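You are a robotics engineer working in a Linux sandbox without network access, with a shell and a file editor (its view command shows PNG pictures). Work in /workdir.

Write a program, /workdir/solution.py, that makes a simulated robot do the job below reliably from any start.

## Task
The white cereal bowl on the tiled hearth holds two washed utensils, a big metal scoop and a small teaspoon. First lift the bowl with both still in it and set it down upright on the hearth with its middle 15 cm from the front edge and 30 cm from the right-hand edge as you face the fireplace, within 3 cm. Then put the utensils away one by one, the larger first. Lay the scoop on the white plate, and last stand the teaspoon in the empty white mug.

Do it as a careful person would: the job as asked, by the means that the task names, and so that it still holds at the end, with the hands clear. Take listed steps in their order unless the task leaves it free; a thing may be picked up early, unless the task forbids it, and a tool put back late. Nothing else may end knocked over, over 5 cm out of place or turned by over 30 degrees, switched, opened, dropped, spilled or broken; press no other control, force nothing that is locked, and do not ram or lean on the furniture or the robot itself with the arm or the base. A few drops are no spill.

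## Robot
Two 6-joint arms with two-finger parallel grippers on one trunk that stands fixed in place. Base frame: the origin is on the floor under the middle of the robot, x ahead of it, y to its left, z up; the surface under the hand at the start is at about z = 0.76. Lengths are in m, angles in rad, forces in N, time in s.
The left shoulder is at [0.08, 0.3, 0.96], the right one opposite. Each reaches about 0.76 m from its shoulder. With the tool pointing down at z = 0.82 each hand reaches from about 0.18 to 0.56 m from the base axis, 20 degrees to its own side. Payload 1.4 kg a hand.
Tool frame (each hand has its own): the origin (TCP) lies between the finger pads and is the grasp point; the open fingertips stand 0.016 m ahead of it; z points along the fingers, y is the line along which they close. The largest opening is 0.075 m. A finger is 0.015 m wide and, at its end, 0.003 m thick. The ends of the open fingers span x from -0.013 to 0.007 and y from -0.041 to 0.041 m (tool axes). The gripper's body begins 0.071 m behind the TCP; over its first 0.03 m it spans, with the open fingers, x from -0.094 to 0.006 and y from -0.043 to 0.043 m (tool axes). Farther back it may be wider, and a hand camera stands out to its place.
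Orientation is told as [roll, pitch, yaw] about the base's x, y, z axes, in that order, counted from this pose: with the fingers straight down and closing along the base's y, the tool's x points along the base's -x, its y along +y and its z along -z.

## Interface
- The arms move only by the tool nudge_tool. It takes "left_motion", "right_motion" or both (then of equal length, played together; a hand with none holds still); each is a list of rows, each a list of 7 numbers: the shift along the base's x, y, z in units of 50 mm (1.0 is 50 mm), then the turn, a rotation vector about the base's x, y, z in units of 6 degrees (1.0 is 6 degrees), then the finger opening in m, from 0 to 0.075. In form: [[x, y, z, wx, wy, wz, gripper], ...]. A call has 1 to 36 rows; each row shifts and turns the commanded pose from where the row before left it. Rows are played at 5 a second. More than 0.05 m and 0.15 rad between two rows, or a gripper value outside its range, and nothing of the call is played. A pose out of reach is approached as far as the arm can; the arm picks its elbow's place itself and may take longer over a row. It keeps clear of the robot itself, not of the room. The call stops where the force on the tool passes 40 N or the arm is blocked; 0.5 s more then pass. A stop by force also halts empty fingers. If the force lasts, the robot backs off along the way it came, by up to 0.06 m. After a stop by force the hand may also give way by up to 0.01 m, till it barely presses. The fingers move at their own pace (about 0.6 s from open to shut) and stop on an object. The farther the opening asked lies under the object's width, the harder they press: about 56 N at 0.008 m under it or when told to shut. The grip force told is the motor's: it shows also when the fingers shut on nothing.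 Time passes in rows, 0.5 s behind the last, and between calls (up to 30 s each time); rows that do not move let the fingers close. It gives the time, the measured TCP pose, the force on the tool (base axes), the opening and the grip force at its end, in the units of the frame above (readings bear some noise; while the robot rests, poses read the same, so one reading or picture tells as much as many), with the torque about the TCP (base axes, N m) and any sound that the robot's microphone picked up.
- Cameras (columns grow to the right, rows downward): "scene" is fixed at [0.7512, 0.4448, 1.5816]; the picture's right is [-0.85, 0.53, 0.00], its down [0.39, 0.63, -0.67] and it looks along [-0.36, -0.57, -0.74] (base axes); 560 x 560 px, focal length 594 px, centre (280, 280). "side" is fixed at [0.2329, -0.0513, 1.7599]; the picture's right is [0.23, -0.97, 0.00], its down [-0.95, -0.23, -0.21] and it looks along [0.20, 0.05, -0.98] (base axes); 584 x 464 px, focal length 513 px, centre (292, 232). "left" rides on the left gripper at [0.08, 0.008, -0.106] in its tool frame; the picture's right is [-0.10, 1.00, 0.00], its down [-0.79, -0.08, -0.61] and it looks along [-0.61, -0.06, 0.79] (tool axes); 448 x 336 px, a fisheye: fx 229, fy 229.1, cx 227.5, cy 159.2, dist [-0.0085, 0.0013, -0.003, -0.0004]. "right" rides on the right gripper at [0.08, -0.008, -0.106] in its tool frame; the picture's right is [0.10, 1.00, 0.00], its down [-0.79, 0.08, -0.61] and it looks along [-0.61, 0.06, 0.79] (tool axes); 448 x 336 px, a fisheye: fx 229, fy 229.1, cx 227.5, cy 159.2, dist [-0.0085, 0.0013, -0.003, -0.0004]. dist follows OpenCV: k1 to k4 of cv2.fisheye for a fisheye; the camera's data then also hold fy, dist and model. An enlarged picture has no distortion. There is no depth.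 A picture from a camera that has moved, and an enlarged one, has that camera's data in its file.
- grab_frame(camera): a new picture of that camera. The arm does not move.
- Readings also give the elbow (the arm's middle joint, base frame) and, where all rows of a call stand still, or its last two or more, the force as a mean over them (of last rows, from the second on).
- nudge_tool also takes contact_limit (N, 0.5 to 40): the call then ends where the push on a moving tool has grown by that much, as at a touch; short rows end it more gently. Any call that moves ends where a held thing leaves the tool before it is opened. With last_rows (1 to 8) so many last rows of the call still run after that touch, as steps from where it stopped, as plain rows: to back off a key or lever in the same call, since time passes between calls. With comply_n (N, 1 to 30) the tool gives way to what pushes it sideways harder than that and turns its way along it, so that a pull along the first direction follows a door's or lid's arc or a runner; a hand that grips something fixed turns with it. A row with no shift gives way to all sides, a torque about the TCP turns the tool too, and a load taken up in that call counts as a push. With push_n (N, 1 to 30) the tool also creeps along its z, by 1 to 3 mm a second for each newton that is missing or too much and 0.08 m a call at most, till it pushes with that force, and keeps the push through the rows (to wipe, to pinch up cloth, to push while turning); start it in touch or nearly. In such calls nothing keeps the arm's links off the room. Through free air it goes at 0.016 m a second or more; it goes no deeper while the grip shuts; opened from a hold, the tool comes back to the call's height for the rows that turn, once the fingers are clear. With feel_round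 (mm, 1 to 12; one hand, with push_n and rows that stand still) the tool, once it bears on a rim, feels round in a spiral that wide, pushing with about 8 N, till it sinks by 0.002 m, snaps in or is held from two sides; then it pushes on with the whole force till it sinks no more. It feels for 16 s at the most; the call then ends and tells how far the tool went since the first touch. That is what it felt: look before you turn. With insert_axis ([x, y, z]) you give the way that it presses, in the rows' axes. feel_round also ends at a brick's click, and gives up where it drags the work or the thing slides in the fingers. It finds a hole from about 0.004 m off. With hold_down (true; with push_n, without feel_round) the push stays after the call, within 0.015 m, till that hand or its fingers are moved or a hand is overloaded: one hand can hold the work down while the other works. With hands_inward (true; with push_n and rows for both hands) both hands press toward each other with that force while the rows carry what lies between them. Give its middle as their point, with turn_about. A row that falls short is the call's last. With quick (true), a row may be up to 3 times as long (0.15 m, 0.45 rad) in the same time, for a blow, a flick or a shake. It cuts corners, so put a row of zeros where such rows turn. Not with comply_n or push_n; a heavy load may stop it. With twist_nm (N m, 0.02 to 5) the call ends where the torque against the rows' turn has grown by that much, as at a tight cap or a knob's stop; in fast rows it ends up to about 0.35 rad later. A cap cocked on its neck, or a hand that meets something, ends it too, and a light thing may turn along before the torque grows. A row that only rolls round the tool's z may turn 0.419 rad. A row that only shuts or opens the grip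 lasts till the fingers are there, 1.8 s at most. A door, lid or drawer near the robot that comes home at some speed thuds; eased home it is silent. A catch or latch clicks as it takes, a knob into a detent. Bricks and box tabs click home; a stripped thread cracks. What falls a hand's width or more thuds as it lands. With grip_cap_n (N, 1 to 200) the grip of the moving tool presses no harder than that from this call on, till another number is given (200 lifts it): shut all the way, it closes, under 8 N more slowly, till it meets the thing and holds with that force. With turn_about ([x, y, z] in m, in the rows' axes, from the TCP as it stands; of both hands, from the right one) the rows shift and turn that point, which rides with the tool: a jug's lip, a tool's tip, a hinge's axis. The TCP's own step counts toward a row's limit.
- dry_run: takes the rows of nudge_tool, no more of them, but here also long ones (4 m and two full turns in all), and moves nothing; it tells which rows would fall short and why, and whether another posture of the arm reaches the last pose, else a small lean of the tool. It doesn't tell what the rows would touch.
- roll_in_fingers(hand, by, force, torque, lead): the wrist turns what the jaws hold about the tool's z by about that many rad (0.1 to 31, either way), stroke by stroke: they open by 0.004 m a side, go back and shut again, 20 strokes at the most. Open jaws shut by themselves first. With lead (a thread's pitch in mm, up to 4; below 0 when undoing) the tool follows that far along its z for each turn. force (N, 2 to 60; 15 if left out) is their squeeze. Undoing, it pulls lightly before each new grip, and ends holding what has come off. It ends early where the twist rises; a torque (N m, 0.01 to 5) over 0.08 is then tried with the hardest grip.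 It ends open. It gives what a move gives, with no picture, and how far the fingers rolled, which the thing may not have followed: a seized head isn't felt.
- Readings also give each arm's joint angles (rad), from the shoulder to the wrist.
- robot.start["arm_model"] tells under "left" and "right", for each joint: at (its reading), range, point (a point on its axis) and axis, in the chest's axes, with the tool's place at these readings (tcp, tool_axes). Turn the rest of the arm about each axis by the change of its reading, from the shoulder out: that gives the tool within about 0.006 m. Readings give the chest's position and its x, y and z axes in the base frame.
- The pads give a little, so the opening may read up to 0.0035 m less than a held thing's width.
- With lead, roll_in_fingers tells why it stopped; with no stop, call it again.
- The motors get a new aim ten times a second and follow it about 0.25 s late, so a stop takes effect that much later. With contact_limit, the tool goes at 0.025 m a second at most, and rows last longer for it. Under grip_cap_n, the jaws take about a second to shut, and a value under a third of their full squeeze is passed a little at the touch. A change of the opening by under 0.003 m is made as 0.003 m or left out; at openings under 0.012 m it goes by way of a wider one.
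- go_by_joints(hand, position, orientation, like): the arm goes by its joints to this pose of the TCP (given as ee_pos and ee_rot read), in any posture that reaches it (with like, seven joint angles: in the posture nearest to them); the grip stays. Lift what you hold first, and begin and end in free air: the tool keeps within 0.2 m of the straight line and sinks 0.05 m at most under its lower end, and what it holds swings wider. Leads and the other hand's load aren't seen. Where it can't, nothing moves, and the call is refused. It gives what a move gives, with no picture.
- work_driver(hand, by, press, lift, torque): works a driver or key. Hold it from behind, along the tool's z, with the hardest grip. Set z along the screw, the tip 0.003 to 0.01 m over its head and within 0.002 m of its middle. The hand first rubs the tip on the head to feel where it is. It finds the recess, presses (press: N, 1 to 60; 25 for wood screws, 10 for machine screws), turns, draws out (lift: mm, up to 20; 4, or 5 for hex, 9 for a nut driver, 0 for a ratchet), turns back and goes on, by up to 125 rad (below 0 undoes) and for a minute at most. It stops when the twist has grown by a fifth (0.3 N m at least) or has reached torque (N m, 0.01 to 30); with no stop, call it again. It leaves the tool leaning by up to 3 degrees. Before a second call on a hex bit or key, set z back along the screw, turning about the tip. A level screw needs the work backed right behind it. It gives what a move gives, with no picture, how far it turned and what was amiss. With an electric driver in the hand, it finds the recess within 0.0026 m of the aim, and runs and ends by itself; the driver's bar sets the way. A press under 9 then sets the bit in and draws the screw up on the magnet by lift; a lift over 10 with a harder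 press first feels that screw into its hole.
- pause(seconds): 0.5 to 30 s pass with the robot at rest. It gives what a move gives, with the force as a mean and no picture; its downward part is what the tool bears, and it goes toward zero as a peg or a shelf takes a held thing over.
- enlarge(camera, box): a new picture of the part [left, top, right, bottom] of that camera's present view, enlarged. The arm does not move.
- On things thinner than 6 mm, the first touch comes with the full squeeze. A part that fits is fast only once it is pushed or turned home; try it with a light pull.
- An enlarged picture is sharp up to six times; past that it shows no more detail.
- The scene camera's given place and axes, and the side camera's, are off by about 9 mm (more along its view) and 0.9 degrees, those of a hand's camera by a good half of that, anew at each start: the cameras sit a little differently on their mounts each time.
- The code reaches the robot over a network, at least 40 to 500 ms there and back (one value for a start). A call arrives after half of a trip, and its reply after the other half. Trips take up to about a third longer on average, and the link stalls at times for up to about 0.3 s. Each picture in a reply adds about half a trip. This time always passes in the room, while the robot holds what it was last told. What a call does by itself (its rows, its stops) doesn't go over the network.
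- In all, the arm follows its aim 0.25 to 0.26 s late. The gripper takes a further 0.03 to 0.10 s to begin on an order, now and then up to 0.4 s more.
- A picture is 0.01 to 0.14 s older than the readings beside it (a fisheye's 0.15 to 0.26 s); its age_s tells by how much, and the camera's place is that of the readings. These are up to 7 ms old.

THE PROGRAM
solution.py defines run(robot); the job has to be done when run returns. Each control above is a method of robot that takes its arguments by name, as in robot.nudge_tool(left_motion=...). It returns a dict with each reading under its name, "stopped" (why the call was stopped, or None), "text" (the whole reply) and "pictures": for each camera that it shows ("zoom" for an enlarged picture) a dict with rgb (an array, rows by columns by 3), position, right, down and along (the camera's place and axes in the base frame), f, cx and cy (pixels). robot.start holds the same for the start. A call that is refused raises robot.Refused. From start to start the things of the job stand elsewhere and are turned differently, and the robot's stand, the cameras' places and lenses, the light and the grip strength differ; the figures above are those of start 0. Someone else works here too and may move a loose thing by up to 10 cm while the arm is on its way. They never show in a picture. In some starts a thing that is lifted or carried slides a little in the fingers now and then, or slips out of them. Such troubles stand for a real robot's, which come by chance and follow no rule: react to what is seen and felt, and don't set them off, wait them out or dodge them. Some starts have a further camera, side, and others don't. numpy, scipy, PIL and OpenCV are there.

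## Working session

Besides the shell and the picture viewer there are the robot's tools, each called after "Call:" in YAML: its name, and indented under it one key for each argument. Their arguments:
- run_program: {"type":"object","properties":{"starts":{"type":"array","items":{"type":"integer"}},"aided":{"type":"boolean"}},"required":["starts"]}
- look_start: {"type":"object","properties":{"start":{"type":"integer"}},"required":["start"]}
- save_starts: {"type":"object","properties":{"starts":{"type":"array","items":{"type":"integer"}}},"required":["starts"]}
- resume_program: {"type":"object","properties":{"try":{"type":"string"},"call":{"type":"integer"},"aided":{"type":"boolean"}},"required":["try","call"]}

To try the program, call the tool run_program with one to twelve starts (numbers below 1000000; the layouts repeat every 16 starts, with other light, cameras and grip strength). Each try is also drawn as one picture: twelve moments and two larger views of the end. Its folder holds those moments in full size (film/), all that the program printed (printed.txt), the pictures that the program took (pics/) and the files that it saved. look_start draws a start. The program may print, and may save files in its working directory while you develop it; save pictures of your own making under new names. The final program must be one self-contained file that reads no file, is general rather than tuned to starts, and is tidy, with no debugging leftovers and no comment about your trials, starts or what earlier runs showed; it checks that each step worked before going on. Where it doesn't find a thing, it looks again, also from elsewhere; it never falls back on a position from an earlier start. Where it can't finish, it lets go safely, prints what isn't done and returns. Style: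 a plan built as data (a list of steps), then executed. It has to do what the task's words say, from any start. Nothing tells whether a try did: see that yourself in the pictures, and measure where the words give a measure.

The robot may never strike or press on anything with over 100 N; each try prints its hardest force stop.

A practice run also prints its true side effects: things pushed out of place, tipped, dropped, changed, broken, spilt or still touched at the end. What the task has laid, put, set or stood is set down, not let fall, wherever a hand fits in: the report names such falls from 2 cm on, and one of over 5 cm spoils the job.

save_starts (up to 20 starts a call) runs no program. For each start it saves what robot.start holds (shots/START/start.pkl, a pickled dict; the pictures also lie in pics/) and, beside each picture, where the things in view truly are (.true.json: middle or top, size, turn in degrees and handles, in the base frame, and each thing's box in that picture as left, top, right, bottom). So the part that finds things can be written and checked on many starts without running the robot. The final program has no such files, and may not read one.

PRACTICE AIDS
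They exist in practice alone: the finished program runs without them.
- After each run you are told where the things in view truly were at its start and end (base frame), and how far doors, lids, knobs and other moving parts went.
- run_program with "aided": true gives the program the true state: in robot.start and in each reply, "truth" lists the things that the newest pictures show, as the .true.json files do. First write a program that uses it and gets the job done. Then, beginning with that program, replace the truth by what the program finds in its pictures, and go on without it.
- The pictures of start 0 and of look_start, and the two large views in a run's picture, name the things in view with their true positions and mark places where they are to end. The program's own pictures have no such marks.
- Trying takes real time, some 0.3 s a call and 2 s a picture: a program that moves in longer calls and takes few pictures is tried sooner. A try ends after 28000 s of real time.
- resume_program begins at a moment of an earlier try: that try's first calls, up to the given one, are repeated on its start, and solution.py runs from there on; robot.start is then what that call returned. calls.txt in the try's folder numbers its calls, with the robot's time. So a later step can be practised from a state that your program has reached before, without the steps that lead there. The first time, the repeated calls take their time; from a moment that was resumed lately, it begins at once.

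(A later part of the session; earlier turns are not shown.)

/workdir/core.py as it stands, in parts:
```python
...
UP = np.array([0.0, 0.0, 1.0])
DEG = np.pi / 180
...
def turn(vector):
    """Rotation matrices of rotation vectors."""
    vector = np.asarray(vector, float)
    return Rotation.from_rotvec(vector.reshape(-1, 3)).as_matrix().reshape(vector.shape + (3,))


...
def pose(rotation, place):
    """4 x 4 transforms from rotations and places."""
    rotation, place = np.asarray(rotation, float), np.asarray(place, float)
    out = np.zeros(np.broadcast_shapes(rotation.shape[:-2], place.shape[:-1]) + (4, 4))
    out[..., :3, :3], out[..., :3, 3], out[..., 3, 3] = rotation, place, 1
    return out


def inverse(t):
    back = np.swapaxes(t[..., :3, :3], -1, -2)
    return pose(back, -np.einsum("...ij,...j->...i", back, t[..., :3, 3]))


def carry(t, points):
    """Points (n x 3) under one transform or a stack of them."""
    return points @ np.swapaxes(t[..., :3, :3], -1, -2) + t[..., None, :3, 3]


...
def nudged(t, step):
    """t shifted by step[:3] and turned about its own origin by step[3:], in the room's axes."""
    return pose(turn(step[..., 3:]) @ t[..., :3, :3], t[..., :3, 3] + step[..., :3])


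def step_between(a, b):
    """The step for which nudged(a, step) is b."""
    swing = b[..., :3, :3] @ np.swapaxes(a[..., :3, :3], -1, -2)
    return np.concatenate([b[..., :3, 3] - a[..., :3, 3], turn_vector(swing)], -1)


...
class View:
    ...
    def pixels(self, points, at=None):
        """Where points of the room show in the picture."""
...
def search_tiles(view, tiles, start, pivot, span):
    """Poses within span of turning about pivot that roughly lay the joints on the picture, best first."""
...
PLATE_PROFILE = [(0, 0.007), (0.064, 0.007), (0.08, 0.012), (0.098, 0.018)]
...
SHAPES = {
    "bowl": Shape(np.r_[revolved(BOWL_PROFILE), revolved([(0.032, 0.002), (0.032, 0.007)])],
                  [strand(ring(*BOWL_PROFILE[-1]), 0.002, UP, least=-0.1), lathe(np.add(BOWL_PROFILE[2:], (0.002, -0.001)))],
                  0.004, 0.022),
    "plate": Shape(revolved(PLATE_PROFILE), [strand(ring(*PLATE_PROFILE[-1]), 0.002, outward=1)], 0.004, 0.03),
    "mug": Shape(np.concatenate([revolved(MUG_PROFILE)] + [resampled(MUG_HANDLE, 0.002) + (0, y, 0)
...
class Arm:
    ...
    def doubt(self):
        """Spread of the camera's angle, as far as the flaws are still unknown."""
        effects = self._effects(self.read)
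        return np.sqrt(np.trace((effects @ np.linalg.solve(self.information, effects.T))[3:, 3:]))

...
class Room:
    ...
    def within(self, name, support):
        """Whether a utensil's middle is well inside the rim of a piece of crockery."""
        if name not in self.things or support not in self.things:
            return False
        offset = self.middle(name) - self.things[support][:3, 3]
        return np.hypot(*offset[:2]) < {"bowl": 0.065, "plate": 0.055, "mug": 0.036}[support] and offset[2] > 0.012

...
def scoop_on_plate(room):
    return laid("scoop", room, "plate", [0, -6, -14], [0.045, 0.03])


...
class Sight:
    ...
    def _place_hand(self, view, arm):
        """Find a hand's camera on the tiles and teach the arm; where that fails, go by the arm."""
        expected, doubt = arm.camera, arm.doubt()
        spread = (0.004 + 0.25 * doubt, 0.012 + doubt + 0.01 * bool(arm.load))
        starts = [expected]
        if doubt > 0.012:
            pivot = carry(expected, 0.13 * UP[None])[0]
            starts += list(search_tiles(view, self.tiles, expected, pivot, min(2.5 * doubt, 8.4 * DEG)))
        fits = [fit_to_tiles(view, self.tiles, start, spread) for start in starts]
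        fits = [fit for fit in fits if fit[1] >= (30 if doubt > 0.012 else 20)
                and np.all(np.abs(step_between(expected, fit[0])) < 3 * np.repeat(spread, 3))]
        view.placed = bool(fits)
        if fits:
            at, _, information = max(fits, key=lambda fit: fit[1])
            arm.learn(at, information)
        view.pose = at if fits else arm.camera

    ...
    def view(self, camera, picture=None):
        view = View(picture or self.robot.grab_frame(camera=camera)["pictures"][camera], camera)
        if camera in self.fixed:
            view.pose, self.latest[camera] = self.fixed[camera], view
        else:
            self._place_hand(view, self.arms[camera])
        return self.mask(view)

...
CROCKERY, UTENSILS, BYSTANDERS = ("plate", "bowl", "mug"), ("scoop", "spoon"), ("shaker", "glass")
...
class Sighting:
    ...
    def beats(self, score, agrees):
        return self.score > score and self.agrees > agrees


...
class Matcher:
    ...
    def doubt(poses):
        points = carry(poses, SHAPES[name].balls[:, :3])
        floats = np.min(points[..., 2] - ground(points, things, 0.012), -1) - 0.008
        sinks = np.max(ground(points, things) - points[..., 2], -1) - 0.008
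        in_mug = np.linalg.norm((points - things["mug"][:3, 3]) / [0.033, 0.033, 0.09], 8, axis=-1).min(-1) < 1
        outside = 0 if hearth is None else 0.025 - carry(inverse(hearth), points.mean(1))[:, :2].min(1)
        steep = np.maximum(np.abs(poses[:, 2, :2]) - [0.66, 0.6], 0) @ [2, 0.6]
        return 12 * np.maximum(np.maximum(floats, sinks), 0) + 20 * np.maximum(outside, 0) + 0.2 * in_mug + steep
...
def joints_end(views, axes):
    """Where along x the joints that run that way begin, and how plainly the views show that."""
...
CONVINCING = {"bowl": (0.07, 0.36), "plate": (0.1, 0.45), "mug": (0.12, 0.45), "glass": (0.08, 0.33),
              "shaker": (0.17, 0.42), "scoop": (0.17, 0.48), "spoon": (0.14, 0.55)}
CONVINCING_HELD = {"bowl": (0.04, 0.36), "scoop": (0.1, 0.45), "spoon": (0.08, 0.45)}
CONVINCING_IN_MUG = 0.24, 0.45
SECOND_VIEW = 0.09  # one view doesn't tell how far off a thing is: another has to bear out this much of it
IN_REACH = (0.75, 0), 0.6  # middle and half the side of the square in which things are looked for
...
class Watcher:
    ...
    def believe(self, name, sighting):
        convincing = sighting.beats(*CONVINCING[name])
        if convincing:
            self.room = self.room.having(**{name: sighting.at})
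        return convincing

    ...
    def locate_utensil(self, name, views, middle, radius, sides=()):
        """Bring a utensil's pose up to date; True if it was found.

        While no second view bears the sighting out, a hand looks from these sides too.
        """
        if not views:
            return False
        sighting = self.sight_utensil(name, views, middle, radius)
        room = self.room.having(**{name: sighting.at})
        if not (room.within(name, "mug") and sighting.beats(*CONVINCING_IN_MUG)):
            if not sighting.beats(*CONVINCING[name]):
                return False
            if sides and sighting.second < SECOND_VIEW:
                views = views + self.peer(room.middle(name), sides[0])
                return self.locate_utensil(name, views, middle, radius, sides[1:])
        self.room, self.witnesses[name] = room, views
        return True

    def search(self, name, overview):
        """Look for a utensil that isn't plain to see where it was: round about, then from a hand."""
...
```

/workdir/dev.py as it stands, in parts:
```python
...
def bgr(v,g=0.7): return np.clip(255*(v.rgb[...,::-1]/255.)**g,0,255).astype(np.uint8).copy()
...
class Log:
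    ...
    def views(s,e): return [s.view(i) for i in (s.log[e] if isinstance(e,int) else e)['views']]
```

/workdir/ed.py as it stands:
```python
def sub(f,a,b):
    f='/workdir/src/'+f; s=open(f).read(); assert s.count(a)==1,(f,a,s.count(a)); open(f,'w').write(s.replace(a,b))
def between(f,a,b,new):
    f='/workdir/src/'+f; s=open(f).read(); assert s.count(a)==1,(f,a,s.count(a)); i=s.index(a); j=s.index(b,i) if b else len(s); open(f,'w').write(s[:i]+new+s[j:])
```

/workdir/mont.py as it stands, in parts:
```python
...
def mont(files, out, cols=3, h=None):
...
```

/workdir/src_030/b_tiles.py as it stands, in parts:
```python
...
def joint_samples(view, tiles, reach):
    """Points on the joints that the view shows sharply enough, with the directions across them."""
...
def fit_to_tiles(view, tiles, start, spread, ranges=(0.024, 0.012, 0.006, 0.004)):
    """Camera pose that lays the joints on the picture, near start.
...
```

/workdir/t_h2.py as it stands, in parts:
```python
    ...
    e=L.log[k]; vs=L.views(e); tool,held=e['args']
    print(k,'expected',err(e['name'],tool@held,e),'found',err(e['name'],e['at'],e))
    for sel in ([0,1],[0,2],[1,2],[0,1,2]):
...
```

```bash
cd /workdir && export OMP_NUM_THREADS=1 && sed -n '/^def fit_to_tiles/,$p' src/b_tiles.py; sed -n '1,30p' src/b_tiles.py; python - <<'E'
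import re,glob,numpy as np
rows=[]
for f in sorted(glob.glob('runs/03[4-8]*/log.txt')):
    for l in open(f):
        m=re.search(r'hand view \[(\d+)\] (\w+) placed doubt(\S+) \[(.*)\]',l)
        if m:
            o=np.array(m.group(4).split(),float); rows.append((f.split('/')[1],int(m.group(1)),m.group(2),float(m.group(3)),np.linalg.norm(o[:3]),np.linalg.norm(o[3:])))
r=[x for x in rows if x[3]<0.69]
print(len(r),np.percentile([x[4] for x in r],[50,75,90,95,99]))
print([ (x[0][:3]+'_'+x[0][9:],x[1],x[3],round(x[4]),round(x[5],1)) for x in r if x[4]>8])
E
```

```text
def fit_to_tiles(view, tiles, start, spread, ranges=(0.024, 0.012, 0.006, 0.004)):
    """Camera pose that lays the joints on the picture, near start.

    Returns the pose, the number of joint pieces that agree and the pose's information matrix.
    """
    view.pose = start
    reach = 0.5 + 1.3 * (start[2, 3] - tiles[2, 3])
    prior = np.diag(np.repeat(spread, 3) ** -2.0)
    count, information = 0, prior
    for span in ranges:
        points, across = joint_samples(view, tiles, reach)
        if len(points) < 12:
            return view.pose, 0, prior
        cell, gap = 0.001, int(round(1.2 * GROUT / 0.001))
        offsets = np.arange(-int(span / cell) - gap, int(span / cell) + gap + 1) * cell
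        lengthwise = np.cross(UP, across)[:, None, None] * np.linspace(-0.008, 0.008, 5)[:, None]
        patch = points[:, None, None] + across[:, None, None] * offsets[:, None, None] + lengthwise
        pale = ndimage.gaussian_filter1d(-view.sample(view.red, patch).mean(2), 2.0, axis=1)
        before, after = pale[:, :-2 * gap], pale[:, 2 * gap:]
        shift, _ = peak_offsets(pale[:, gap:-gap] - (before + after) / 2, cell)
        ridge = pale[:, gap:-gap] - np.maximum(before, after)
        strength = ridge[np.arange(len(points)), np.rint(shift / cell + ridge.shape[1] // 2).astype(int)]
        found = strength > 0.06
        if found.sum() < 12:
            return view.pose, 0, prior
        points, across = points[found], across[found]
        rays = unit(points + across * shift[found, None] - view.place) @ view.pose[:3, :3]
        per_metre = np.linalg.norm(view.pixels(points + 1e-3 * across) - view.pixels(points), axis=1) * 1e3
        noise = np.hypot(0.0004, 0.4 / per_metre)

        def misses(at):
            hits = onto_level(at[:3, 3], rays @ at[:3, :3].T, tiles[2, 3])
            return np.sum((hits - points) * across, 1)

        for scale in span * np.array([0.5, 0.3, 0.2, 0.15]):
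            miss = misses(view.pose)
            slopes = np.array([misses(nudged(view.pose, 1e-5 * e)) - miss for e in np.eye(6)]).T / 1e-5
            weight = 1 / (1 + (miss / np.maximum(scale, 1.5 * noise)) ** 2) ** 2 / noise ** 2
            information = slopes.T @ (slopes * weight[:, None]) + prior
            pull = slopes.T @ (weight * miss) + prior @ step_between(start, view.pose)
            view.pose = nudged(view.pose, -np.linalg.solve(information, pull))
        count = int(np.sum(np.abs(misses(view.pose)) < 2 * noise))
    return view.pose, count, information


def search_tiles(view, tiles, start, pivot, span):
    """Poses within span of turning about pivot that roughly lay the joints on the picture, best first."""
    view.pose = start
    half, cell = 0.5, 0.002
    foot = np.round(carry(inverse(tiles), view.place[None])[0] / TILE) * [TILE, TILE, 0]
    frame = tiles @ pose(np.eye(3), foot)
    rng = np.random.default_rng(0)
    steps = np.arange(-span, span + 1e-6, 1.2 * DEG)
    swings = np.stack(np.meshgrid(steps, steps, steps, indexing="ij"), -1).reshape(-1, 3)
    rotations = turn(swings)
    poses = pose(rotations, pivot - rotations @ pivot) @ start
    local = inverse(frame) @ poses
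    score = np.zeros(len(poses))
    for axis, evidence in enumerate(grout_evidence(view, frame, half, cell)):
        places = np.argwhere(evidence > 0.5) * cell - half
        points = carry(frame, np.c_[places, np.zeros(len(places))])
        weight = np.linalg.norm(points - view.place, axis=1) ** -2.0
        if len(points) < 50:
            continue
        rays = (points[rng.choice(len(points), 250, p=weight / weight.sum())] - view.place) @ start[:3, :3]
        hits = onto_level(local[:, None, :3, 3], rays @ np.swapaxes(local[:, :3, :3], 1, 2), 0)
        score += np.exp(-0.5 * (wrapped(hits[..., axis], TILE) / 0.006) ** 2).mean(1)
    cube = score.reshape((len(steps),) * 3)
    peaks = np.flatnonzero((cube == ndimage.maximum_filter(cube, 3)).ravel())
    return poses[peaks[np.argsort(-score[peaks])][:3]]


# ----------------------------------------------------------------------------- the tiled hearth

TILE = 0.1235
GROUT = 0.007


def grout_evidence(view, frame, half, cell=0.002):
    """How much each place of a raster on the hearth looks like a joint that runs along y, or along x."""
    points = carry(frame, level_grid((0, 0), half, cell, 0))
    pixels = view.pixels(points)
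    seen = view.inside(pixels)
    pale = -lookup(view.red, pixels)
    maps = []
    for axis in (0, 1):
        smooth = ndimage.gaussian_filter(pale, np.roll([0.0015, 0.005], axis) / cell)
        gap = int(round(1.2 * GROUT / cell))
        ridge = smooth - np.maximum(np.roll(smooth, gap, axis), np.roll(smooth, -gap, axis))
        maps.append((np.clip(ridge - 0.03, 0, 0.12) / 0.12 * seen).astype(np.float32))
    return maps


def guess_tiles(view, middle):
    """A frame on a crossing of the joints near middle, with its axes along them, as the view places it."""
    half, cell = 0.4, 0.002
    weight = np.maximum(*grout_evidence(view, pose(np.eye(3), middle), half, cell))
    places = np.argwhere(weight > 0.3) * cell - half
    angles = np.arange(0, 180) * DEG
    waves = np.exp(2j * np.pi / TILE * (places @ heading(angles)[:, :2].T)).sum(0)
    best = np.argmax(np.abs(waves[:90]) + np.abs(waves[90:]))
378 [ 1.94064303  2.92914725  4.65718846  5.53589783 12.54420967]
[('037_42', 31, 0.6, 10, np.float64(0.5)), ('037_51', 81, 0.4, 12, np.float64(0.6)), ('038_100', 62, 0.4, 15, np.float64(2.2)), ('038_100', 68, 0.3, 15, np.float64(1.9)), ('038_100', 74, 0.4, 14, np.float64(1.8)), ('038_100', 86, 0.3, 15, np.float64(1.9))]
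```

```bash
cd /workdir && export OMP_NUM_THREADS=1 && sed -n '/^def joint_samples/,/^def fit_to/p' src/b_tiles.py; cat > t_pl.py <<'E'
from t_re import *; import re; from mont import mont
np.set_printoptions(precision=1,suppress=True,linewidth=200)
ims=[]
for a in sys.argv[1:]:
    run,i=a.split(':'); L=Log(run); v=L.view(int(i)); txt=open(L.dir+'/log.txt').read()
    m=re.search(r'hand view \[%s\] (\w+) placed doubt(\S+) \[(.*)\]'%i,txt); o=np.array(m.group(3).split(),float)/np.repeat([1000,1/DEG],3); d=float(m.group(2))*DEG
    got=v.pose; exp=nudged(got,-o)
    for name,P in (('expected',exp),('placed',got)):
        v.pose=P; im=cv2.resize(bgr(v),None,fx=1.7,fy=1.7); pts,_=joint_samples(v,v.tiles,0.5+1.3*(P[2,3]-0.76))
        for p in (v.pixels(pts)+0.5)*1.7: cv2.circle(im,(int(p[0]),int(p[1])),2,(0,255,0),-1)
        cv2.putText(im,a+name,(3,14),0,0.5,(0,255,255),1); ims.append(im)
    for rg in ((0.024,0.012,0.006,0.004),(0.012,0.006,0.004),(0.006,0.004)):
        at,n,I=fit_to_tiles(v,v.tiles,exp,(0.004+0.25*d,0.022+d),rg); print(a,rg,n,step_between(exp,at)*np.repeat([1000,1/DEG],3),np.sqrt(np.diag(np.linalg.inv(I)))*np.repeat([1000,1/DEG],3))
mont(ims,'v/a.png',2)
E
python t_pl.py 038_start100:62 037_start51:81
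```

```text
def joint_samples(view, tiles, reach):
    """Points on the joints that the view shows sharply enough, with the directions across them."""
    foot = carry(inverse(tiles), view.place[None])[0]
    lines = np.arange(-int(reach / TILE) - 1, int(reach / TILE) + 2)
    along = (lines[:, None] + np.linspace(0.14, 0.86, 6)).ravel()
    a, b = (g.ravel() for g in np.meshgrid(lines, along))
    cells = np.r_[np.c_[a, b], np.c_[b, a]] + np.round(foot[:2] / TILE)
    points = carry(tiles, np.c_[cells * TILE, np.zeros(len(cells))])
    across = np.repeat(tiles[:3, :2].T, len(a), 0)
    width = np.linalg.norm(view.pixels(points + GROUT * across) - view.pixels(points), axis=1)
    keep = view.shows(points) & (width > 1.0) & (np.linalg.norm(points - view.place, axis=1) < reach)
    return points[keep], across[keep]


def fit_to_tiles(view, tiles, start, spread, ranges=(0.024, 0.012, 0.006, 0.004)):
038_start100:62 (0.024, 0.012, 0.006, 0.004) 60 [-12.3   8.7  -0.   -0.8  -0.8  -1.8] [0.6 0.7 0.4 0.1 0.1 0.1]
038_start100:62 (0.012, 0.006, 0.004) 62 [-12.4   8.7  -0.   -0.8  -0.8  -1.8] [0.6 0.7 0.4 0.1 0.1 0.1]
038_start100:62 (0.006, 0.004) 52 [-0.6  0.4 -0.2 -0.   0.1 -0.1] [1.5 1.  0.4 0.1 0.1 0.2]
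037_start51:81 (0.024, 0.012, 0.006, 0.004) 75 [ 8.3 -8.3  3.2 -0.1  0.6  0.1] [0.4 0.4 0.5 0.1 0.1 0. ]
037_start51:81 (0.012, 0.006, 0.004) 75 [ 8.3 -8.5  3.5 -0.1  0.6  0.1] [0.4 0.4 0.5 0.1 0.1 0. ]
037_start51:81 (0.006, 0.004) 18 [ 0.3  0.3  2.2 -0.1  0.4 -0.1] [4.1 4.2 1.7 0.4 0.3 1. ]
```

View /workdir/v/a.png

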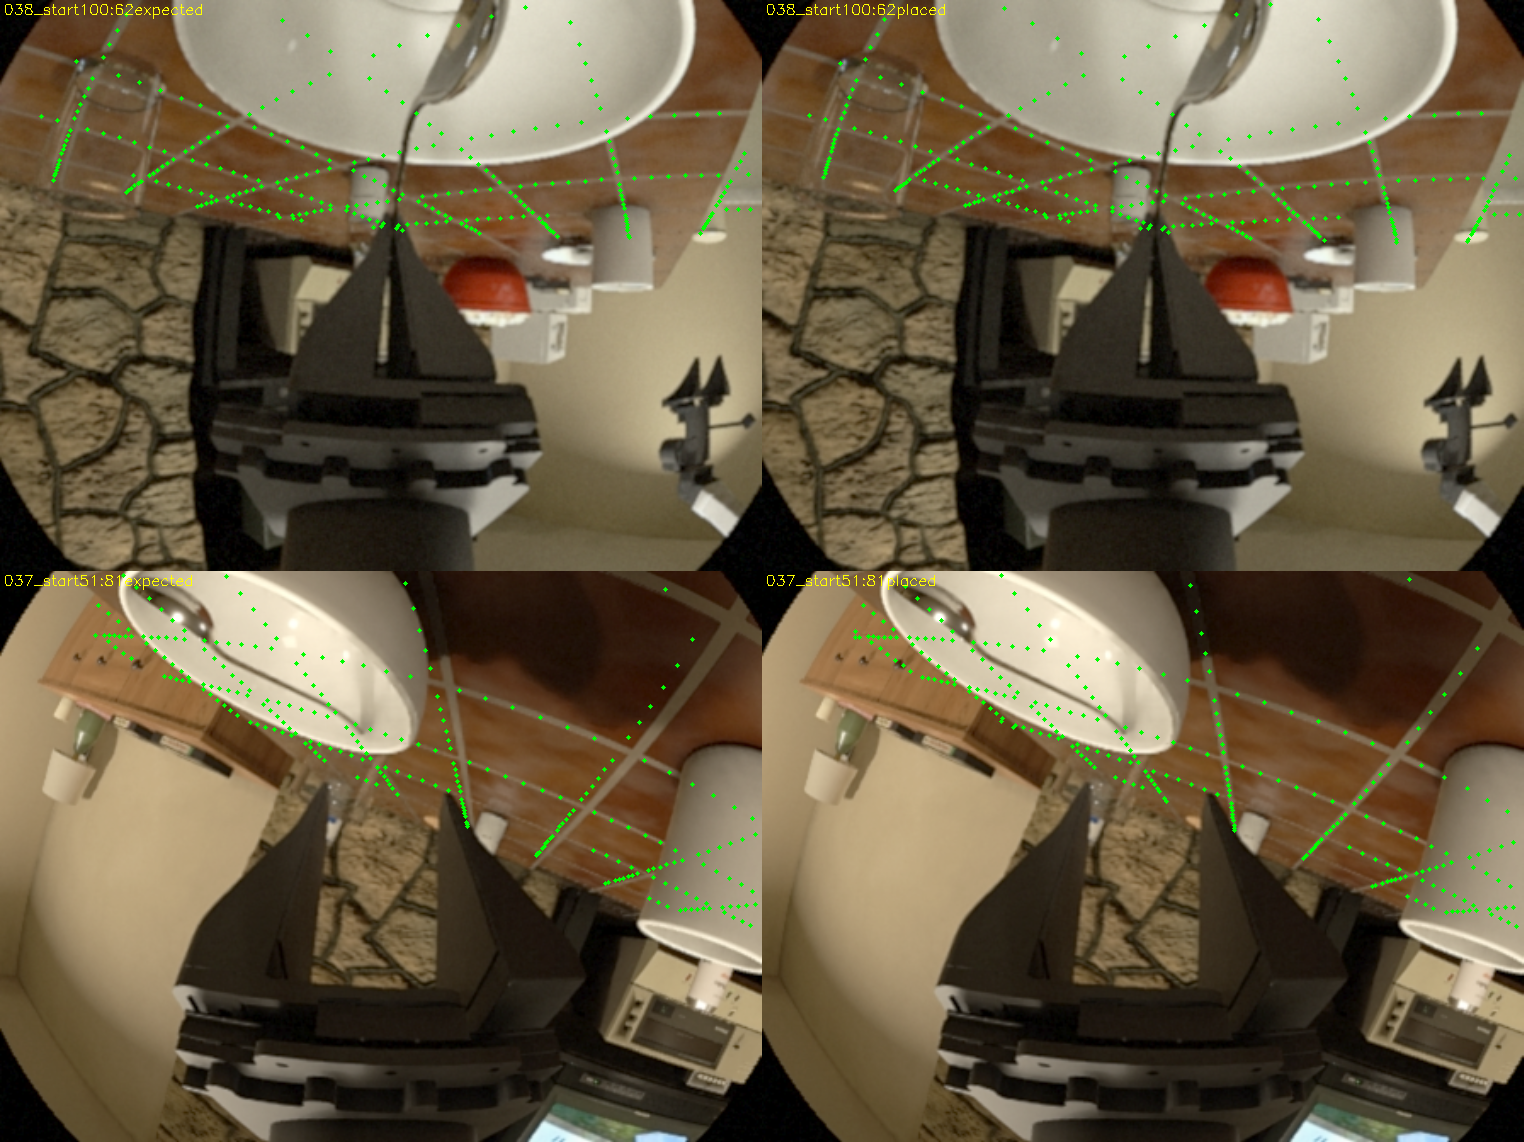

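```bash
cd /workdir && export OMP_NUM_THREADS=1 && python - <<'E'
from ed import *
between('i_sight.py','        starts = [expected]\n','        fits = [fit for fit in fits','''        fits = [fit_to_tiles(view, self.tiles, expected, spread)]
        if doubt > 0.012:
            pivot = carry(expected, 0.13 * UP[None])[0]
            starts = search_tiles(view, self.tiles, expected, pivot, min(2.5 * doubt, 8.4 * DEG))
            fits += [fit_to_tiles(view, self.tiles, start, spread) for start in starts]
        else:  # a wide search can take a gleam for a joint
            fits.append(fit_to_tiles(view, self.tiles, expected, spread, (0.006, 0.004)))
''')
sub('i_sight.py','''max(fits, key=lambda fit: fit[1])
''','''max(
                fits, key=lambda fit: fit[1] * (10 - np.linalg.norm((fit[0] - expected)[:3, 3]) / spread[0]))
''')
sub('l_watch.py','''        convincing = sighting.beats(*CONVINCING[name])
        if convincing:''','''        score, agrees = CONVINCING[name]
        convincing = sighting.beats(score, agrees) or name in CROCKERY and sighting.beats(2 * score, 0.8 * agrees)
        if convincing:''')
sub('l_watch.py','CONVINCING_IN_MUG = 0.24, 0.45\n','CONVINCING_IN_MUG = 0.16, 0.35  # for the teaspoon, once it has been let go there\n')
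sub('l_watch.py','''        if not (room.within(name, "mug") and sighting.beats(*CONVINCING_IN_MUG)):''','''        if not (self.room.within(name, "mug") and room.within(name, "mug") and sighting.beats(*CONVINCING_IN_MUG)):''')
sub('h_grasps.py','[0, -6, -14], [0.045, 0.03])','[0, -6, -14], [0.035, 0.045, 0.025])')
E
python build.py && python -c "
from core import *
print(SHAPES['scoop'].middle, np.ptp(SHAPES['scoop'].surface,axis=0), SHAPES['scoop'].surface.min(0), PLATE_PROFILE)"; echo "_NO_SIDE=True; _MOST_PICS=220" > /tmp/y.py; cat dbg.py /tmp/y.py > /tmp/x.py; python build.py /tmp/x.py
```

```text
[-0.023       0.         -0.00084662] [0.22       0.07499868 0.03428974] [-0.133      -0.03749934 -0.01799149] [(0, 0.007), (0.064, 0.007), (0.08, 0.012), (0.098, 0.018)]
```

Call:
run_program:
  starts: [106,115,104,105,107,108]
  aided: true

```text
start 106: the program ran to its end; ended at 309 s after 82 calls; force stops 0; side effects: none; picture: runs/039_start106/film.png
truly, at the start (base frame, m): cereal bowl middle [0.687, 0.447, 0.794], turned -45.0 degrees; hearth front strip top [0.103, 0.456, 0.76], turned -45.0 degrees; popcorn scoop middle [0.708, 0.462, 0.841], turned -32.0 degrees; side plate middle [0.461, 0.503, 0.77], turned -45.0 degrees; teaspoon middle [0.688, 0.446, 0.824], turned -45.0 degrees; mug middle [0.45, 0.199, 0.807], turned -143.0 degrees; popcorn bowl middle [0.232, 0.779, 0.825], turned -45.0 degrees; orange can ring pull middle [0.518, 0.704, 0.888], turned to -0.0 degrees (shut 0.0, open 100.0); orange drink can middle [0.515, 0.702, 0.825], turned -63.0 degrees
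truly, at the end (base frame, m): cereal bowl middle [0.687, 0.447, 0.794], turned -45.0 degrees; hearth front strip top [0.103, 0.456, 0.76], turned -45.0 degrees; popcorn scoop middle [0.708, 0.462, 0.841], turned -32.0 degrees; side plate middle [0.461, 0.503, 0.77], turned -45.0 degrees; teaspoon middle [0.688, 0.446, 0.824], turned -45.0 degrees; mug middle [0.45, 0.199, 0.807], turned -143.0 degrees; orange can ring pull middle [0.518, 0.704, 0.888], turned to -0.0 degrees (shut 0.0, open 100.0); popcorn bowl middle [0.232, 0.779, 0.825], turned -45.0 degrees; orange drink can middle [0.515, 0.702, 0.825], turned -63.0 degrees; recorder counter reset button middle [0.568, 0.817, 0.876], slid to -0.0 (shut 0.0, open 0.002); cassette slot flap middle [0.548, 0.866, 0.959], turned to -0.0 degrees (shut 0.0, open 90.0); selector sixth input button middle [0.481, 0.931, 1.016], slid to -0.0 (shut 0.0, open 0.003); tracking knob middle [0.432, 0.953, 0.933], turned to -0.0 degrees (shut -90.0, open 90.0); selector fifth input button middle [0.469, 0.943, 1.016], slid to -0.0 (shut 0.0, open 0.003)
truly, parts that move: orange can ring pull turns from 0 (shut) to 100 (open) degrees: -0 at the start, -0 to -0 on the way, -0 at the end; recorder counter reset button slides from 0 (shut) to 2 (open) mm: -0 at the start, -0 to -0 on the way, -0 at the end; cassette slot flap turns from 0 (shut) to 90 (open) degrees: -0 at the start, -0 to -0 on the way, -0 at the end; selector sixth input button slides from 0 (shut) to 3 (open) mm: -0 at the start, -0 to -0 on the way, -0 at the end; tracking knob turns from -90 (shut) to 90 (open) degrees: -0 at the start, -0 to -0 on the way, -0 at the end; selector fifth input button slides from 0 (shut) to 3 (open) mm: -0 at the start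, -0 to -0 on the way, -0 at the end
Trouble: the hearth's edges are not plain to see.
Trouble: the hearth's edges are not plain to see.
Trouble: the hearth's edges are not plain to see.
Trouble: the hearth's edges are not plain to see.
Trouble: the hearth's edges are not plain to see.
Not done: have the bowl upright; have the teaspoon in the bowl; have the scoop in the bowl; set the bowl down at its place; turn the bowl so that the hands get at the utensils; lay the scoop on the plate; stand the teaspoon in the mug.

start 115: the program ran to its end; ended at 634 s after 203 calls; force stops 0; side effects: none; picture: runs/039_start115/film.png
truly, at the start (base frame, m): cereal bowl middle [0.744, 0.362, 0.794], turned -45.0 degrees; hearth front strip top [0.173, 0.385, 0.76], turned -45.0 degrees; popcorn scoop middle [0.765, 0.378, 0.841], turned -31.0 degrees; side plate middle [0.518, 0.419, 0.77], turned -45.0 degrees; teaspoon middle [0.745, 0.361, 0.824], turned -45.0 degrees; mug middle [0.491, 0.135, 0.807], turned -167.0 degrees; orange can ring pull middle [0.589, 0.633, 0.888], turned to -0.0 degrees (shut 0.0, open 100.0); orange drink can middle [0.586, 0.631, 0.825], turned -63.0 degrees; popcorn bowl middle [0.303, 0.709, 0.825], turned -45.0 degrees; salt shaker middle [0.829, 0.249, 0.804], turned -45.0 degrees
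truly, at the end (base frame, m): cereal bowl middle [0.636, -0.075, 0.794], turned -106.0 degrees; hearth front strip top [0.173, 0.385, 0.76], turned -45.0 degrees; popcorn scoop middle [0.543, 0.431, 0.789], turned 54.0 degrees; side plate middle [0.518, 0.419, 0.77], turned -45.0 degrees; teaspoon middle [0.482, 0.147, 0.834], turned -23.0 degrees; mug middle [0.491, 0.135, 0.807], turned -167.0 degrees; popcorn bowl middle [0.303, 0.709, 0.825], turned -45.0 degrees; orange can ring pull middle [0.589, 0.633, 0.888], turned to -0.0 degrees (shut 0.0, open 100.0); orange drink can middle [0.586, 0.631, 0.825], turned -63.0 degrees; tracking knob middle [0.502, 0.882, 0.933], turned to -0.0 degrees (shut -90.0, open 90.0); recorder eject button middle [0.547, 0.836, 0.873], slid to -0.0 (shut 0.0, open 0.002); cassette slot flap middle [0.619, 0.795, 0.959], turned to -0.0 degrees (shut 0.0, open 90.0); recorder counter reset button middle [0.639, 0.747, 0.876], slid to -0.0 (shut 0.0, open 0.002); recorder power button middle [0.455, 0.931, 0.876], slid to -0.0 (shut 0.0, open 0.002)
truly, parts that move: orange can ring pull turns from 0 (shut) to 100 (open) degrees: -0 at the start, -0 to -0 on the way, -0 at the end; sound switch slides from 0 (shut) to 7 (open) mm: 0 at the start, 0 to 0 on the way, 0 at the end; repeat switch slides from 0 (shut) to 7 (open) mm: 0 at the start, 0 to 0 on the way, 0 at the end; key lock switch slides from 0 (shut) to 7 (open) mm: 0 at the start, 0 to 0 on the way, 0 at the end; recorder eject button slides from 0 (shut) to 2 (open) mm: -0 at the start, -0 to -0 on the way, -0 at the end; cassette slot flap turns from 0 (shut) to 90 (open) degrees: -0 at the start, -0 to -0 on the way, -0 at the end; recorder counter reset button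 slides from 0 (shut) to 2 (open) mm: -0 at the start, -0 to -0 on the way, -0 at the end; tracking knob turns from -90 (shut) to 90 (open) degrees: -0 at the start, -0 to -0 on the way, -0 at the end
Trouble: the bowl doesn't come up with the fingers.
Trouble: the bowl doesn't come up with the fingers.
Trouble: the bowl is out of the fingers.
All done.

start 104: the program ran to its end; ended at 371 s after 97 calls; force stops 0; side effects: none; picture: runs/039_start104/film.png
truly, at the start (base frame, m): cereal bowl middle [0.709, 0.03, 0.794], turned -90.0 degrees; hearth front strip top [0.395, 0.45, 0.76], turned -90.0 degrees; popcorn scoop middle [0.734, 0.026, 0.841], turned -77.0 degrees; side plate middle [0.46, 0.301, 0.77], turned 161.0 degrees; teaspoon middle [0.709, 0.029, 0.824], turned -90.0 degrees; mug middle [0.335, 0.068, 0.807], turned 127.0 degrees; tumbler middle [0.61, -0.25, 0.806], turned -90.0 degrees; salt shaker middle [0.689, -0.11, 0.804], turned -90.0 degrees; popcorn bowl middle [0.715, 0.587, 0.825], turned -90.0 degrees
truly, at the end (base frame, m): cereal bowl middle [0.709, 0.03, 0.794], turned -90.0 degrees; hearth front strip top [0.395, 0.45, 0.76], turned -90.0 degrees; popcorn scoop middle [0.734, 0.026, 0.841], turned -77.0 degrees; side plate middle [0.46, 0.301, 0.77], turned 161.0 degrees; teaspoon middle [0.709, 0.029, 0.824], turned -90.0 degrees; mug middle [0.335, 0.068, 0.807], turned 127.0 degrees
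truly, parts that move: orange can ring pull turns from 0 (shut) to 100 (open) degrees: -0 at the start, -0 to -0 on the way, -0 at the end; sound switch slides from 0 (shut) to 7 (open) mm: 0 at the start, 0 to 0 on the way, 0 at the end
Trouble: the hearth's edges are not plain to see.
Trouble: the hearth's edges are not plain to see.
Trouble: the hearth's edges are not plain to see.
Trouble: the hearth's edges are not plain to see.
Trouble: the hearth's edges are not plain to see.
Not done: have the bowl upright; have the teaspoon in the bowl; have the scoop in the bowl; set the bowl down at its place; turn the bowl so that the hands get at the utensils; lay the scoop on the plate; stand the teaspoon in the mug.

start 105: the program ran to its end; ended at 347 s after 112 calls; force stops 0; side effects: none; picture: runs/039_start105/film.png
truly, at the start (base frame, m): cereal bowl middle [0.718, -0.07, 0.794], turned -90.0 degrees; hearth front strip top [0.395, 0.35, 0.76], turned -90.0 degrees; popcorn scoop middle [0.743, -0.074, 0.841], turned -77.0 degrees; side plate middle [0.524, 0.219, 0.77], turned -9.0 degrees; teaspoon middle [0.718, -0.071, 0.824], turned -90.0 degrees; mug middle [0.401, -0.011, 0.807], turned -65.0 degrees; tumbler middle [0.61, -0.35, 0.806], turned -90.0 degrees; salt shaker middle [0.698, -0.21, 0.804], turned -90.0 degrees; popcorn bowl middle [0.715, 0.487, 0.825], turned -90.0 degrees
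truly, at the end (base frame, m): cereal bowl middle [0.4, -0.293, 0.794], turned -70.0 degrees; hearth front strip top [0.395, 0.35, 0.76], turned -90.0 degrees; popcorn scoop middle [0.527, 0.19, 0.79], turned -67.0 degrees; side plate middle [0.524, 0.219, 0.77], turned -9.0 degrees; teaspoon middle [0.382, 0.029, 0.834], turned -77.0 degrees; mug middle [0.401, -0.011, 0.807], turned -65.0 degrees; tumbler middle [0.61, -0.35, 0.806], turned -90.0 degrees
truly, parts that move: orange can ring pull turns from 0 (shut) to 100 (open) degrees: -0 at the start, -0 to -0 on the way, -0 at the end; cassette slot flap turns from 0 (shut) to 90 (open) degrees: -0 at the start, -0 to -0 on the way, -0 at the end; selector sixth input button slides from 0 (shut) to 3 (open) mm: -0 at the start, -0 to -0 on the way, -0 at the end; recorder stop button slides from 0 (shut) to 2 (open) mm: -0 at the start, -0 to -0 on the way, -0 at the end; recorder fast forward button slides from 0 (shut) to 2 (open) mm: -0 at the start, -0 to -0 on the way, -0 at the end; recorder play button slides from 0 (shut) to 2 (open) mm: -0 at the start, -0 to -0 on the way, -0 at the end; recorder counter reset button slides from 0 (shut) to 2 (open) mm: -0 at the start, -0 to -0 on the way, -0 at the end; repeat switch slides from 0 (shut) to 7 (open) mm: 0 at the start, 0 to 0 on the way, 0 at the end
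All done.

start 107: the program ran to its end; ended at 339 s after 116 calls; force stops 0; side effects: none; picture: runs/039_start107/film.png
truly, at the start (base frame, m): cereal bowl middle [0.698, 0.03, 0.794], turned -90.0 degrees; hearth front strip top [0.395, 0.45, 0.76], turned -90.0 degrees; popcorn scoop middle [0.721, 0.027, 0.841], turned -79.0 degrees; side plate middle [0.454, 0.301, 0.77], turned -156.0 degrees; teaspoon middle [0.698, 0.029, 0.824], turned -90.0 degrees; mug middle [0.405, 0.011, 0.807], turned -62.0 degrees; tumbler middle [0.61, -0.25, 0.806], turned -90.0 degrees; salt shaker middle [0.678, -0.11, 0.804], turned -90.0 degrees; popcorn bowl middle [0.715, 0.587, 0.825], turned -90.0 degrees
truly, at the end (base frame, m): cereal bowl middle [0.402, -0.202, 0.794], turned 172.0 degrees; hearth front strip top [0.395, 0.45, 0.76], turned -90.0 degrees; popcorn scoop middle [0.474, 0.284, 0.79], turned -58.0 degrees; side plate middle [0.454, 0.301, 0.77], turned -156.0 degrees; teaspoon middle [0.417, 0.03, 0.83], turned -171.0 degrees; mug middle [0.405, 0.011, 0.807], turned -62.0 degrees
truly, parts that move: orange can ring pull turns from 0 (shut) to 100 (open) degrees: -0 at the start, -0 to -0 on the way, -0 at the end; sound switch slides from 0 (shut) to 7 (open) mm: 0 at the start, 0 to 0 on the way, 0 at the end; recorder pause button slides from 0 (shut) to 2 (open) mm: -0 at the start, -0 to -0 on the way, -0 at the end; repeat switch slides from 0 (shut) to 7 (open) mm: 0 at the start, 0 to 0 on the way, 0 at the end; key lock switch slides from 0 (shut) to 7 (open) mm: 0 at the start, 0 to 0 on the way, 0 at the end; recorder record button slides from 0 (shut) to 2 (open) mm: -0 at the start, -0 to -0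 on the way, -0 at the end; recorder counter reset button slides from 0 (shut) to 2 (open) mm: -0 at the start, -0 to -0 on the way, -0 at the end
All done.

start 108: the program ran to its end; ended at 314 s after 115 calls; force stops 0; side effects: none; picture: runs/039_start108/film.png
truly, at the start (base frame, m): cereal bowl middle [0.54, -0.07, 0.794], turned -90.0 degrees; hearth front strip top [0.395, 0.35, 0.76], turned -90.0 degrees; popcorn scoop middle [0.565, -0.074, 0.841], turned -77.0 degrees; side plate middle [0.478, 0.18, 0.77], turned -121.0 degrees; teaspoon middle [0.54, -0.071, 0.824], turned -90.0 degrees; mug middle [0.288, -0.116, 0.807], turned 106.0 degrees; salt shaker middle [0.52, -0.21, 0.804], turned -90.0 degrees; tumbler middle [0.61, -0.35, 0.806], turned -90.0 degrees; popcorn bowl middle [0.715, 0.487, 0.825], turned -90.0 degrees
truly, at the end (base frame, m): cereal bowl middle [0.395, -0.301, 0.794], turned 151.0 degrees; hearth front strip top [0.395, 0.35, 0.76], turned -90.0 degrees; popcorn scoop middle [0.469, 0.192, 0.792], turned -167.0 degrees; side plate middle [0.478, 0.18, 0.77], turned -121.0 degrees; teaspoon middle [0.298, -0.113, 0.83], turned -113.0 degrees; mug middle [0.288, -0.116, 0.807], turned 106.0 degrees; tumbler middle [0.61, -0.35, 0.806], turned -90.0 degrees
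truly, parts that move: orange can ring pull turns from 0 (shut) to 100 (open) degrees: -0 at the start, -0 to -0 on the way, -0 at the end; recorder stop button slides from 0 (shut) to 2 (open) mm: -0 at the start, -0 to -0 on the way, -0 at the end; recorder fast forward button slides from 0 (shut) to 2 (open) mm: -0 at the start, -0 to -0 on the way, -0 at the end
All done.
```

```bash
cd /workdir && for r in 106 104; do grep "hearth\|peer\|hand view" runs/039_start$r/log.txt | head -16 | cut -c1-170; echo; done; grep -h " hearth (" runs/03[4-9]*/log.txt | sed 's/.*up1.00) //' | cut -c1-14 | tr '\n' ' '
```

```text
[3 t=5]  hand view [0] left placed doubt3.6 [-15.167  21.331  -3.309  -1.562  -1.157   0.046]
[5 t=10]  hand view [1] left placed doubt1.4 [-3.662  1.027 -5.046  0.016  0.78  -0.337]
[7 t=17]  hand view [2] left placed doubt0.8 [ 1.51   0.409 -1.106  0.307 -0.049 -0.049]
[11 t=25]  hand view [3] right placed doubt3.6 [-6.627 13.167 10.398  0.889  3.617  2.686]
[13 t=30]  hand view [4] right placed doubt1.4 [-3.687 -7.385  1.847 -0.5   -0.758 -0.22 ]
[15 t=38]  hand view [5] right placed doubt0.9 [-6.289  1.008 -6.959 -1.12   0.123 -0.35 ]
[18 t=43]  #16 hearth (1.194 0.236 0.760 hd135 dip-0 up1.00) [1.629 0.827] [0.755 0.    0.    0.    0.    1.571]
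[18 t=43]  > peer [1.074 0.285 0.81 ] 0
[18 t=43]  #17 hearth (1.194 0.236 0.760 hd135 dip-0 up1.00) [1.629 0.827] [0.755 0.    0.    0.    0.    1.571]
[18 t=43]  > peer [1.038 0.25  0.81 ] 1
[18 t=43]  #18 hearth (1.194 0.236 0.760 hd135 dip-0 up1.00) [1.629 0.827] [0.755 0.    0.    0.    0.    1.571]
[18 t=43]  > peer [1.003 0.215 0.81 ] 2
[18 t=43] ! TROUBLE in survey the hearth's edges are not plain to see
[20 t=71]  hand view [8] left placed doubt0.3 [-0.6    0.183  0.384 -0.101 -0.076  0.252]
[22 t=76]  hand view [9] left placed doubt0.3 [-0.315 -1.747 -0.107  0.069  0.046 -0.053]
[24 t=83]  hand view [10] left placed doubt0.3 [ 0.712  0.069  0.032  0.013  0.067 -0.052]

[3 t=3]  hand view [0] left placed doubt3.6 [36.468  8.759  0.995 -0.184 -0.968  1.503]
[5 t=8]  hand view [1] left placed doubt1.4 [ 8.253  5.86   0.844 -0.554  0.868  0.383]
[7 t=15]  hand view [2] left placed doubt0.8 [-6.663 -2.773 -2.923 -0.186 -0.318 -0.441]
[11 t=24]  hand view [3] right placed doubt3.6 [34.935  9.695  5.656 -0.076  0.911 -3.241]
[13 t=28]  hand view [4] right placed doubt1.4 [8.298 2.085 0.509 0.843 0.556 0.073]
[15 t=36]  hand view [5] right placed doubt0.8 [-4.211 -1.446 -4.475 -0.617  0.169  0.093]
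[18 t=40]  #16 hearth (1.047 -0.503 0.760 hd89 dip-0 up1.00) [1.551 0.35 ] [ 0.768 -0.002  0.     0.     0.     1.571]
[18 t=40]  > peer [ 0.999 -0.382  0.81 ] 0
[18 t=40]  #17 hearth (1.047 -0.503 0.760 hd89 dip-0 up1.00) [1.551 0.35 ] [ 0.768 -0.002  0.     0.     0.     1.571]
[18 t=40]  > peer [ 0.949 -0.381  0.81 ] 1
[18 t=40]  #18 hearth (1.047 -0.503 0.760 hd89 dip-0 up1.00) [1.551 0.35 ] [ 0.768 -0.002  0.     0.     0.     1.571]
[18 t=40]  > peer [ 0.899 -0.38   0.81 ] 2
[20 t=72]   hand view [8] right placed doubt0.7 [ 5.203 -0.826  2.003  0.534  0.001 -0.068]
[21 t=78] ! TROUBLE in survey the hearth's edges are not plain to see
[23 t=81]  hand view [9] left placed doubt0.4 [1.171 1.721 0.45  0.018 0.036 0.137]
[25 t=86]  hand view [10] left placed doubt0.3 [-0.234 -0.218 -0.13  -0.425 -0.035  0.032]

[3.59 1.76] [- [2.904 1.91 ]  [3.348 1.546]  [3.744 1.629]  [2.929 0.943]  [3.367 1.385]  [3.049 1.406]  [4.29  1.393]  [2.378 1.984]  [1.956 1.67 ]  [3.753 1.933]  [3.31  1.491]  [2.959 1.006]  [3.187 1.478]  [4.261 1.187]  [3.327 1.916]  [3.812 1.832]  [3.967 1.894]  [3.805 2.074]  [1.992 1.882]  [4.438 1.558]  [4.743 1.547]  [3.991 1.811]  [4.641 1.781]  [1.953 1.871]  [4.415 1.736]  [1.929 1.707]  [4.475 1.831]  [3.316 1.689]  [4.853 1.238]  [3.899 1.943]  [1.935 1.902]  [2.411 2.13 ]  [1.551 0.35 ]  [1.551 0.35 ]  [1.551 0.35 ]  [1.881 0.429]  [1.881 0.429]  [1.881 0.429]  [1.495 0.645]  [1.495 0.645]  [1.495 0.645]  [1.634 0.956]  [1.634 0.956]  [1.634 0.956]  [1.62  0.553]  [1.62  0.553]  [1.62  0.553]  [4.236 1.177]  [1.629 0.827]  [1.629 0.827]  [1.629 0.827]  [1.763 0.08 ]  [1.763 0.08 ]  [1.763 0.08 ]  [1.771 0.023]  [1.771 0.023]  [1.771 0.023]  [1.556 0.086]  [1.556 0.086]  [1.556 0.086]  [1.77  0.225]  [1.77  0.225]  [1.77  0.225]  [3.451 1.583]  [2.415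 0.807]  [2.941 1.864]  [1.969 1.946]  
```

```bash
cd /workdir && export OMP_NUM_THREADS=1 && cat > t_he.py <<'E'
from t_re import *
np.set_printoptions(precision=3,suppress=True,linewidth=200)
for run in sys.argv[1:]:
    L=Log(run); e=next(e for e in L.log if e['tag']=='hearth'); vs=L.views(e); tiles=e['tiles']
    axes = tiles @ pose(turn(np.arange(4)[:, None] * np.pi / 2 * UP), (0, 0, 0))
    print(run,e['views'],[ '%.0f: %.3f pl%.2f'%(np.arctan2(a[1,0],a[0,0])/DEG,p-inverse(a)[0,3],q) for a in axes for p,q in [joints_end(vs,a)]],flush=True)
E
python t_he.py 039_start{104,106,105,107,108,115} 038_start{42,58,100}; python show.py 039_start104 v0 v1 v2 v3 v4 v5 v6; cp v/a.png v/b.png;  python show.py 039_start106 v0 v1 v2 v3 v4 v5 v6
```

```text
039_start104 [0, 1, 2, 3, 4, 5, 6] ['89: -0.485 pl1.55', '179: -1.056 pl0.35', '-91: -1.103 pl0.96', '-1: 1.925 pl-0.03']
039_start106 [0, 1, 2, 3, 4, 5, 6] ['45: 1.769 pl-0.05', '135: -0.678 pl1.63', '-135: -1.011 pl0.83', '-45: 1.646 pl-0.03']
039_start105 [0, 1, 2, 3, 4, 5, 6] ['89: -0.601 pl1.18', '179: 0.911 pl-0.16', '-91: -0.843 pl0.67', '-1: 0.252 pl4.24']
039_start107 [0, 1, 2, 3, 4, 5, 6] ['89: -0.520 pl1.58', '179: -1.069 pl0.50', '-91: -1.071 pl1.08', '-1: 0.273 pl3.45']
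039_start108 [0, 1, 2, 3, 4, 5, 6] ['0: 0.274 pl2.41', '90: -0.590 pl0.81', '180: 0.889 pl-0.14', '-90: -0.836 pl0.79']
039_start115 [0, 1, 2, 3, 4, 5, 6] ['45: 0.254 pl1.97', '135: -0.792 pl1.95', '-135: 0.858 pl-0.03', '-45: -0.799 pl0.72']
038_start42 [0, 1, 2, 3, 4, 5, 6, 7] ['44: 0.242 pl1.94', '134: -0.687 pl1.90', '-136: -1.050 pl1.29', '-46: -1.066 pl0.00']
038_start58 [0, 1, 2, 3, 4, 5, 6, 7] ['45: 0.242 pl2.41', '135: -0.696 pl2.13', '-135: -1.041 pl0.65', '-45: -1.054 pl0.00']
038_start100 [0, 1, 2, 3, 4, 5, 6, 7] ['0: 0.351 pl4.47', '90: -0.496 pl1.83', '-180: -1.153 pl0.36', '-90: -1.113 pl0.63']
```

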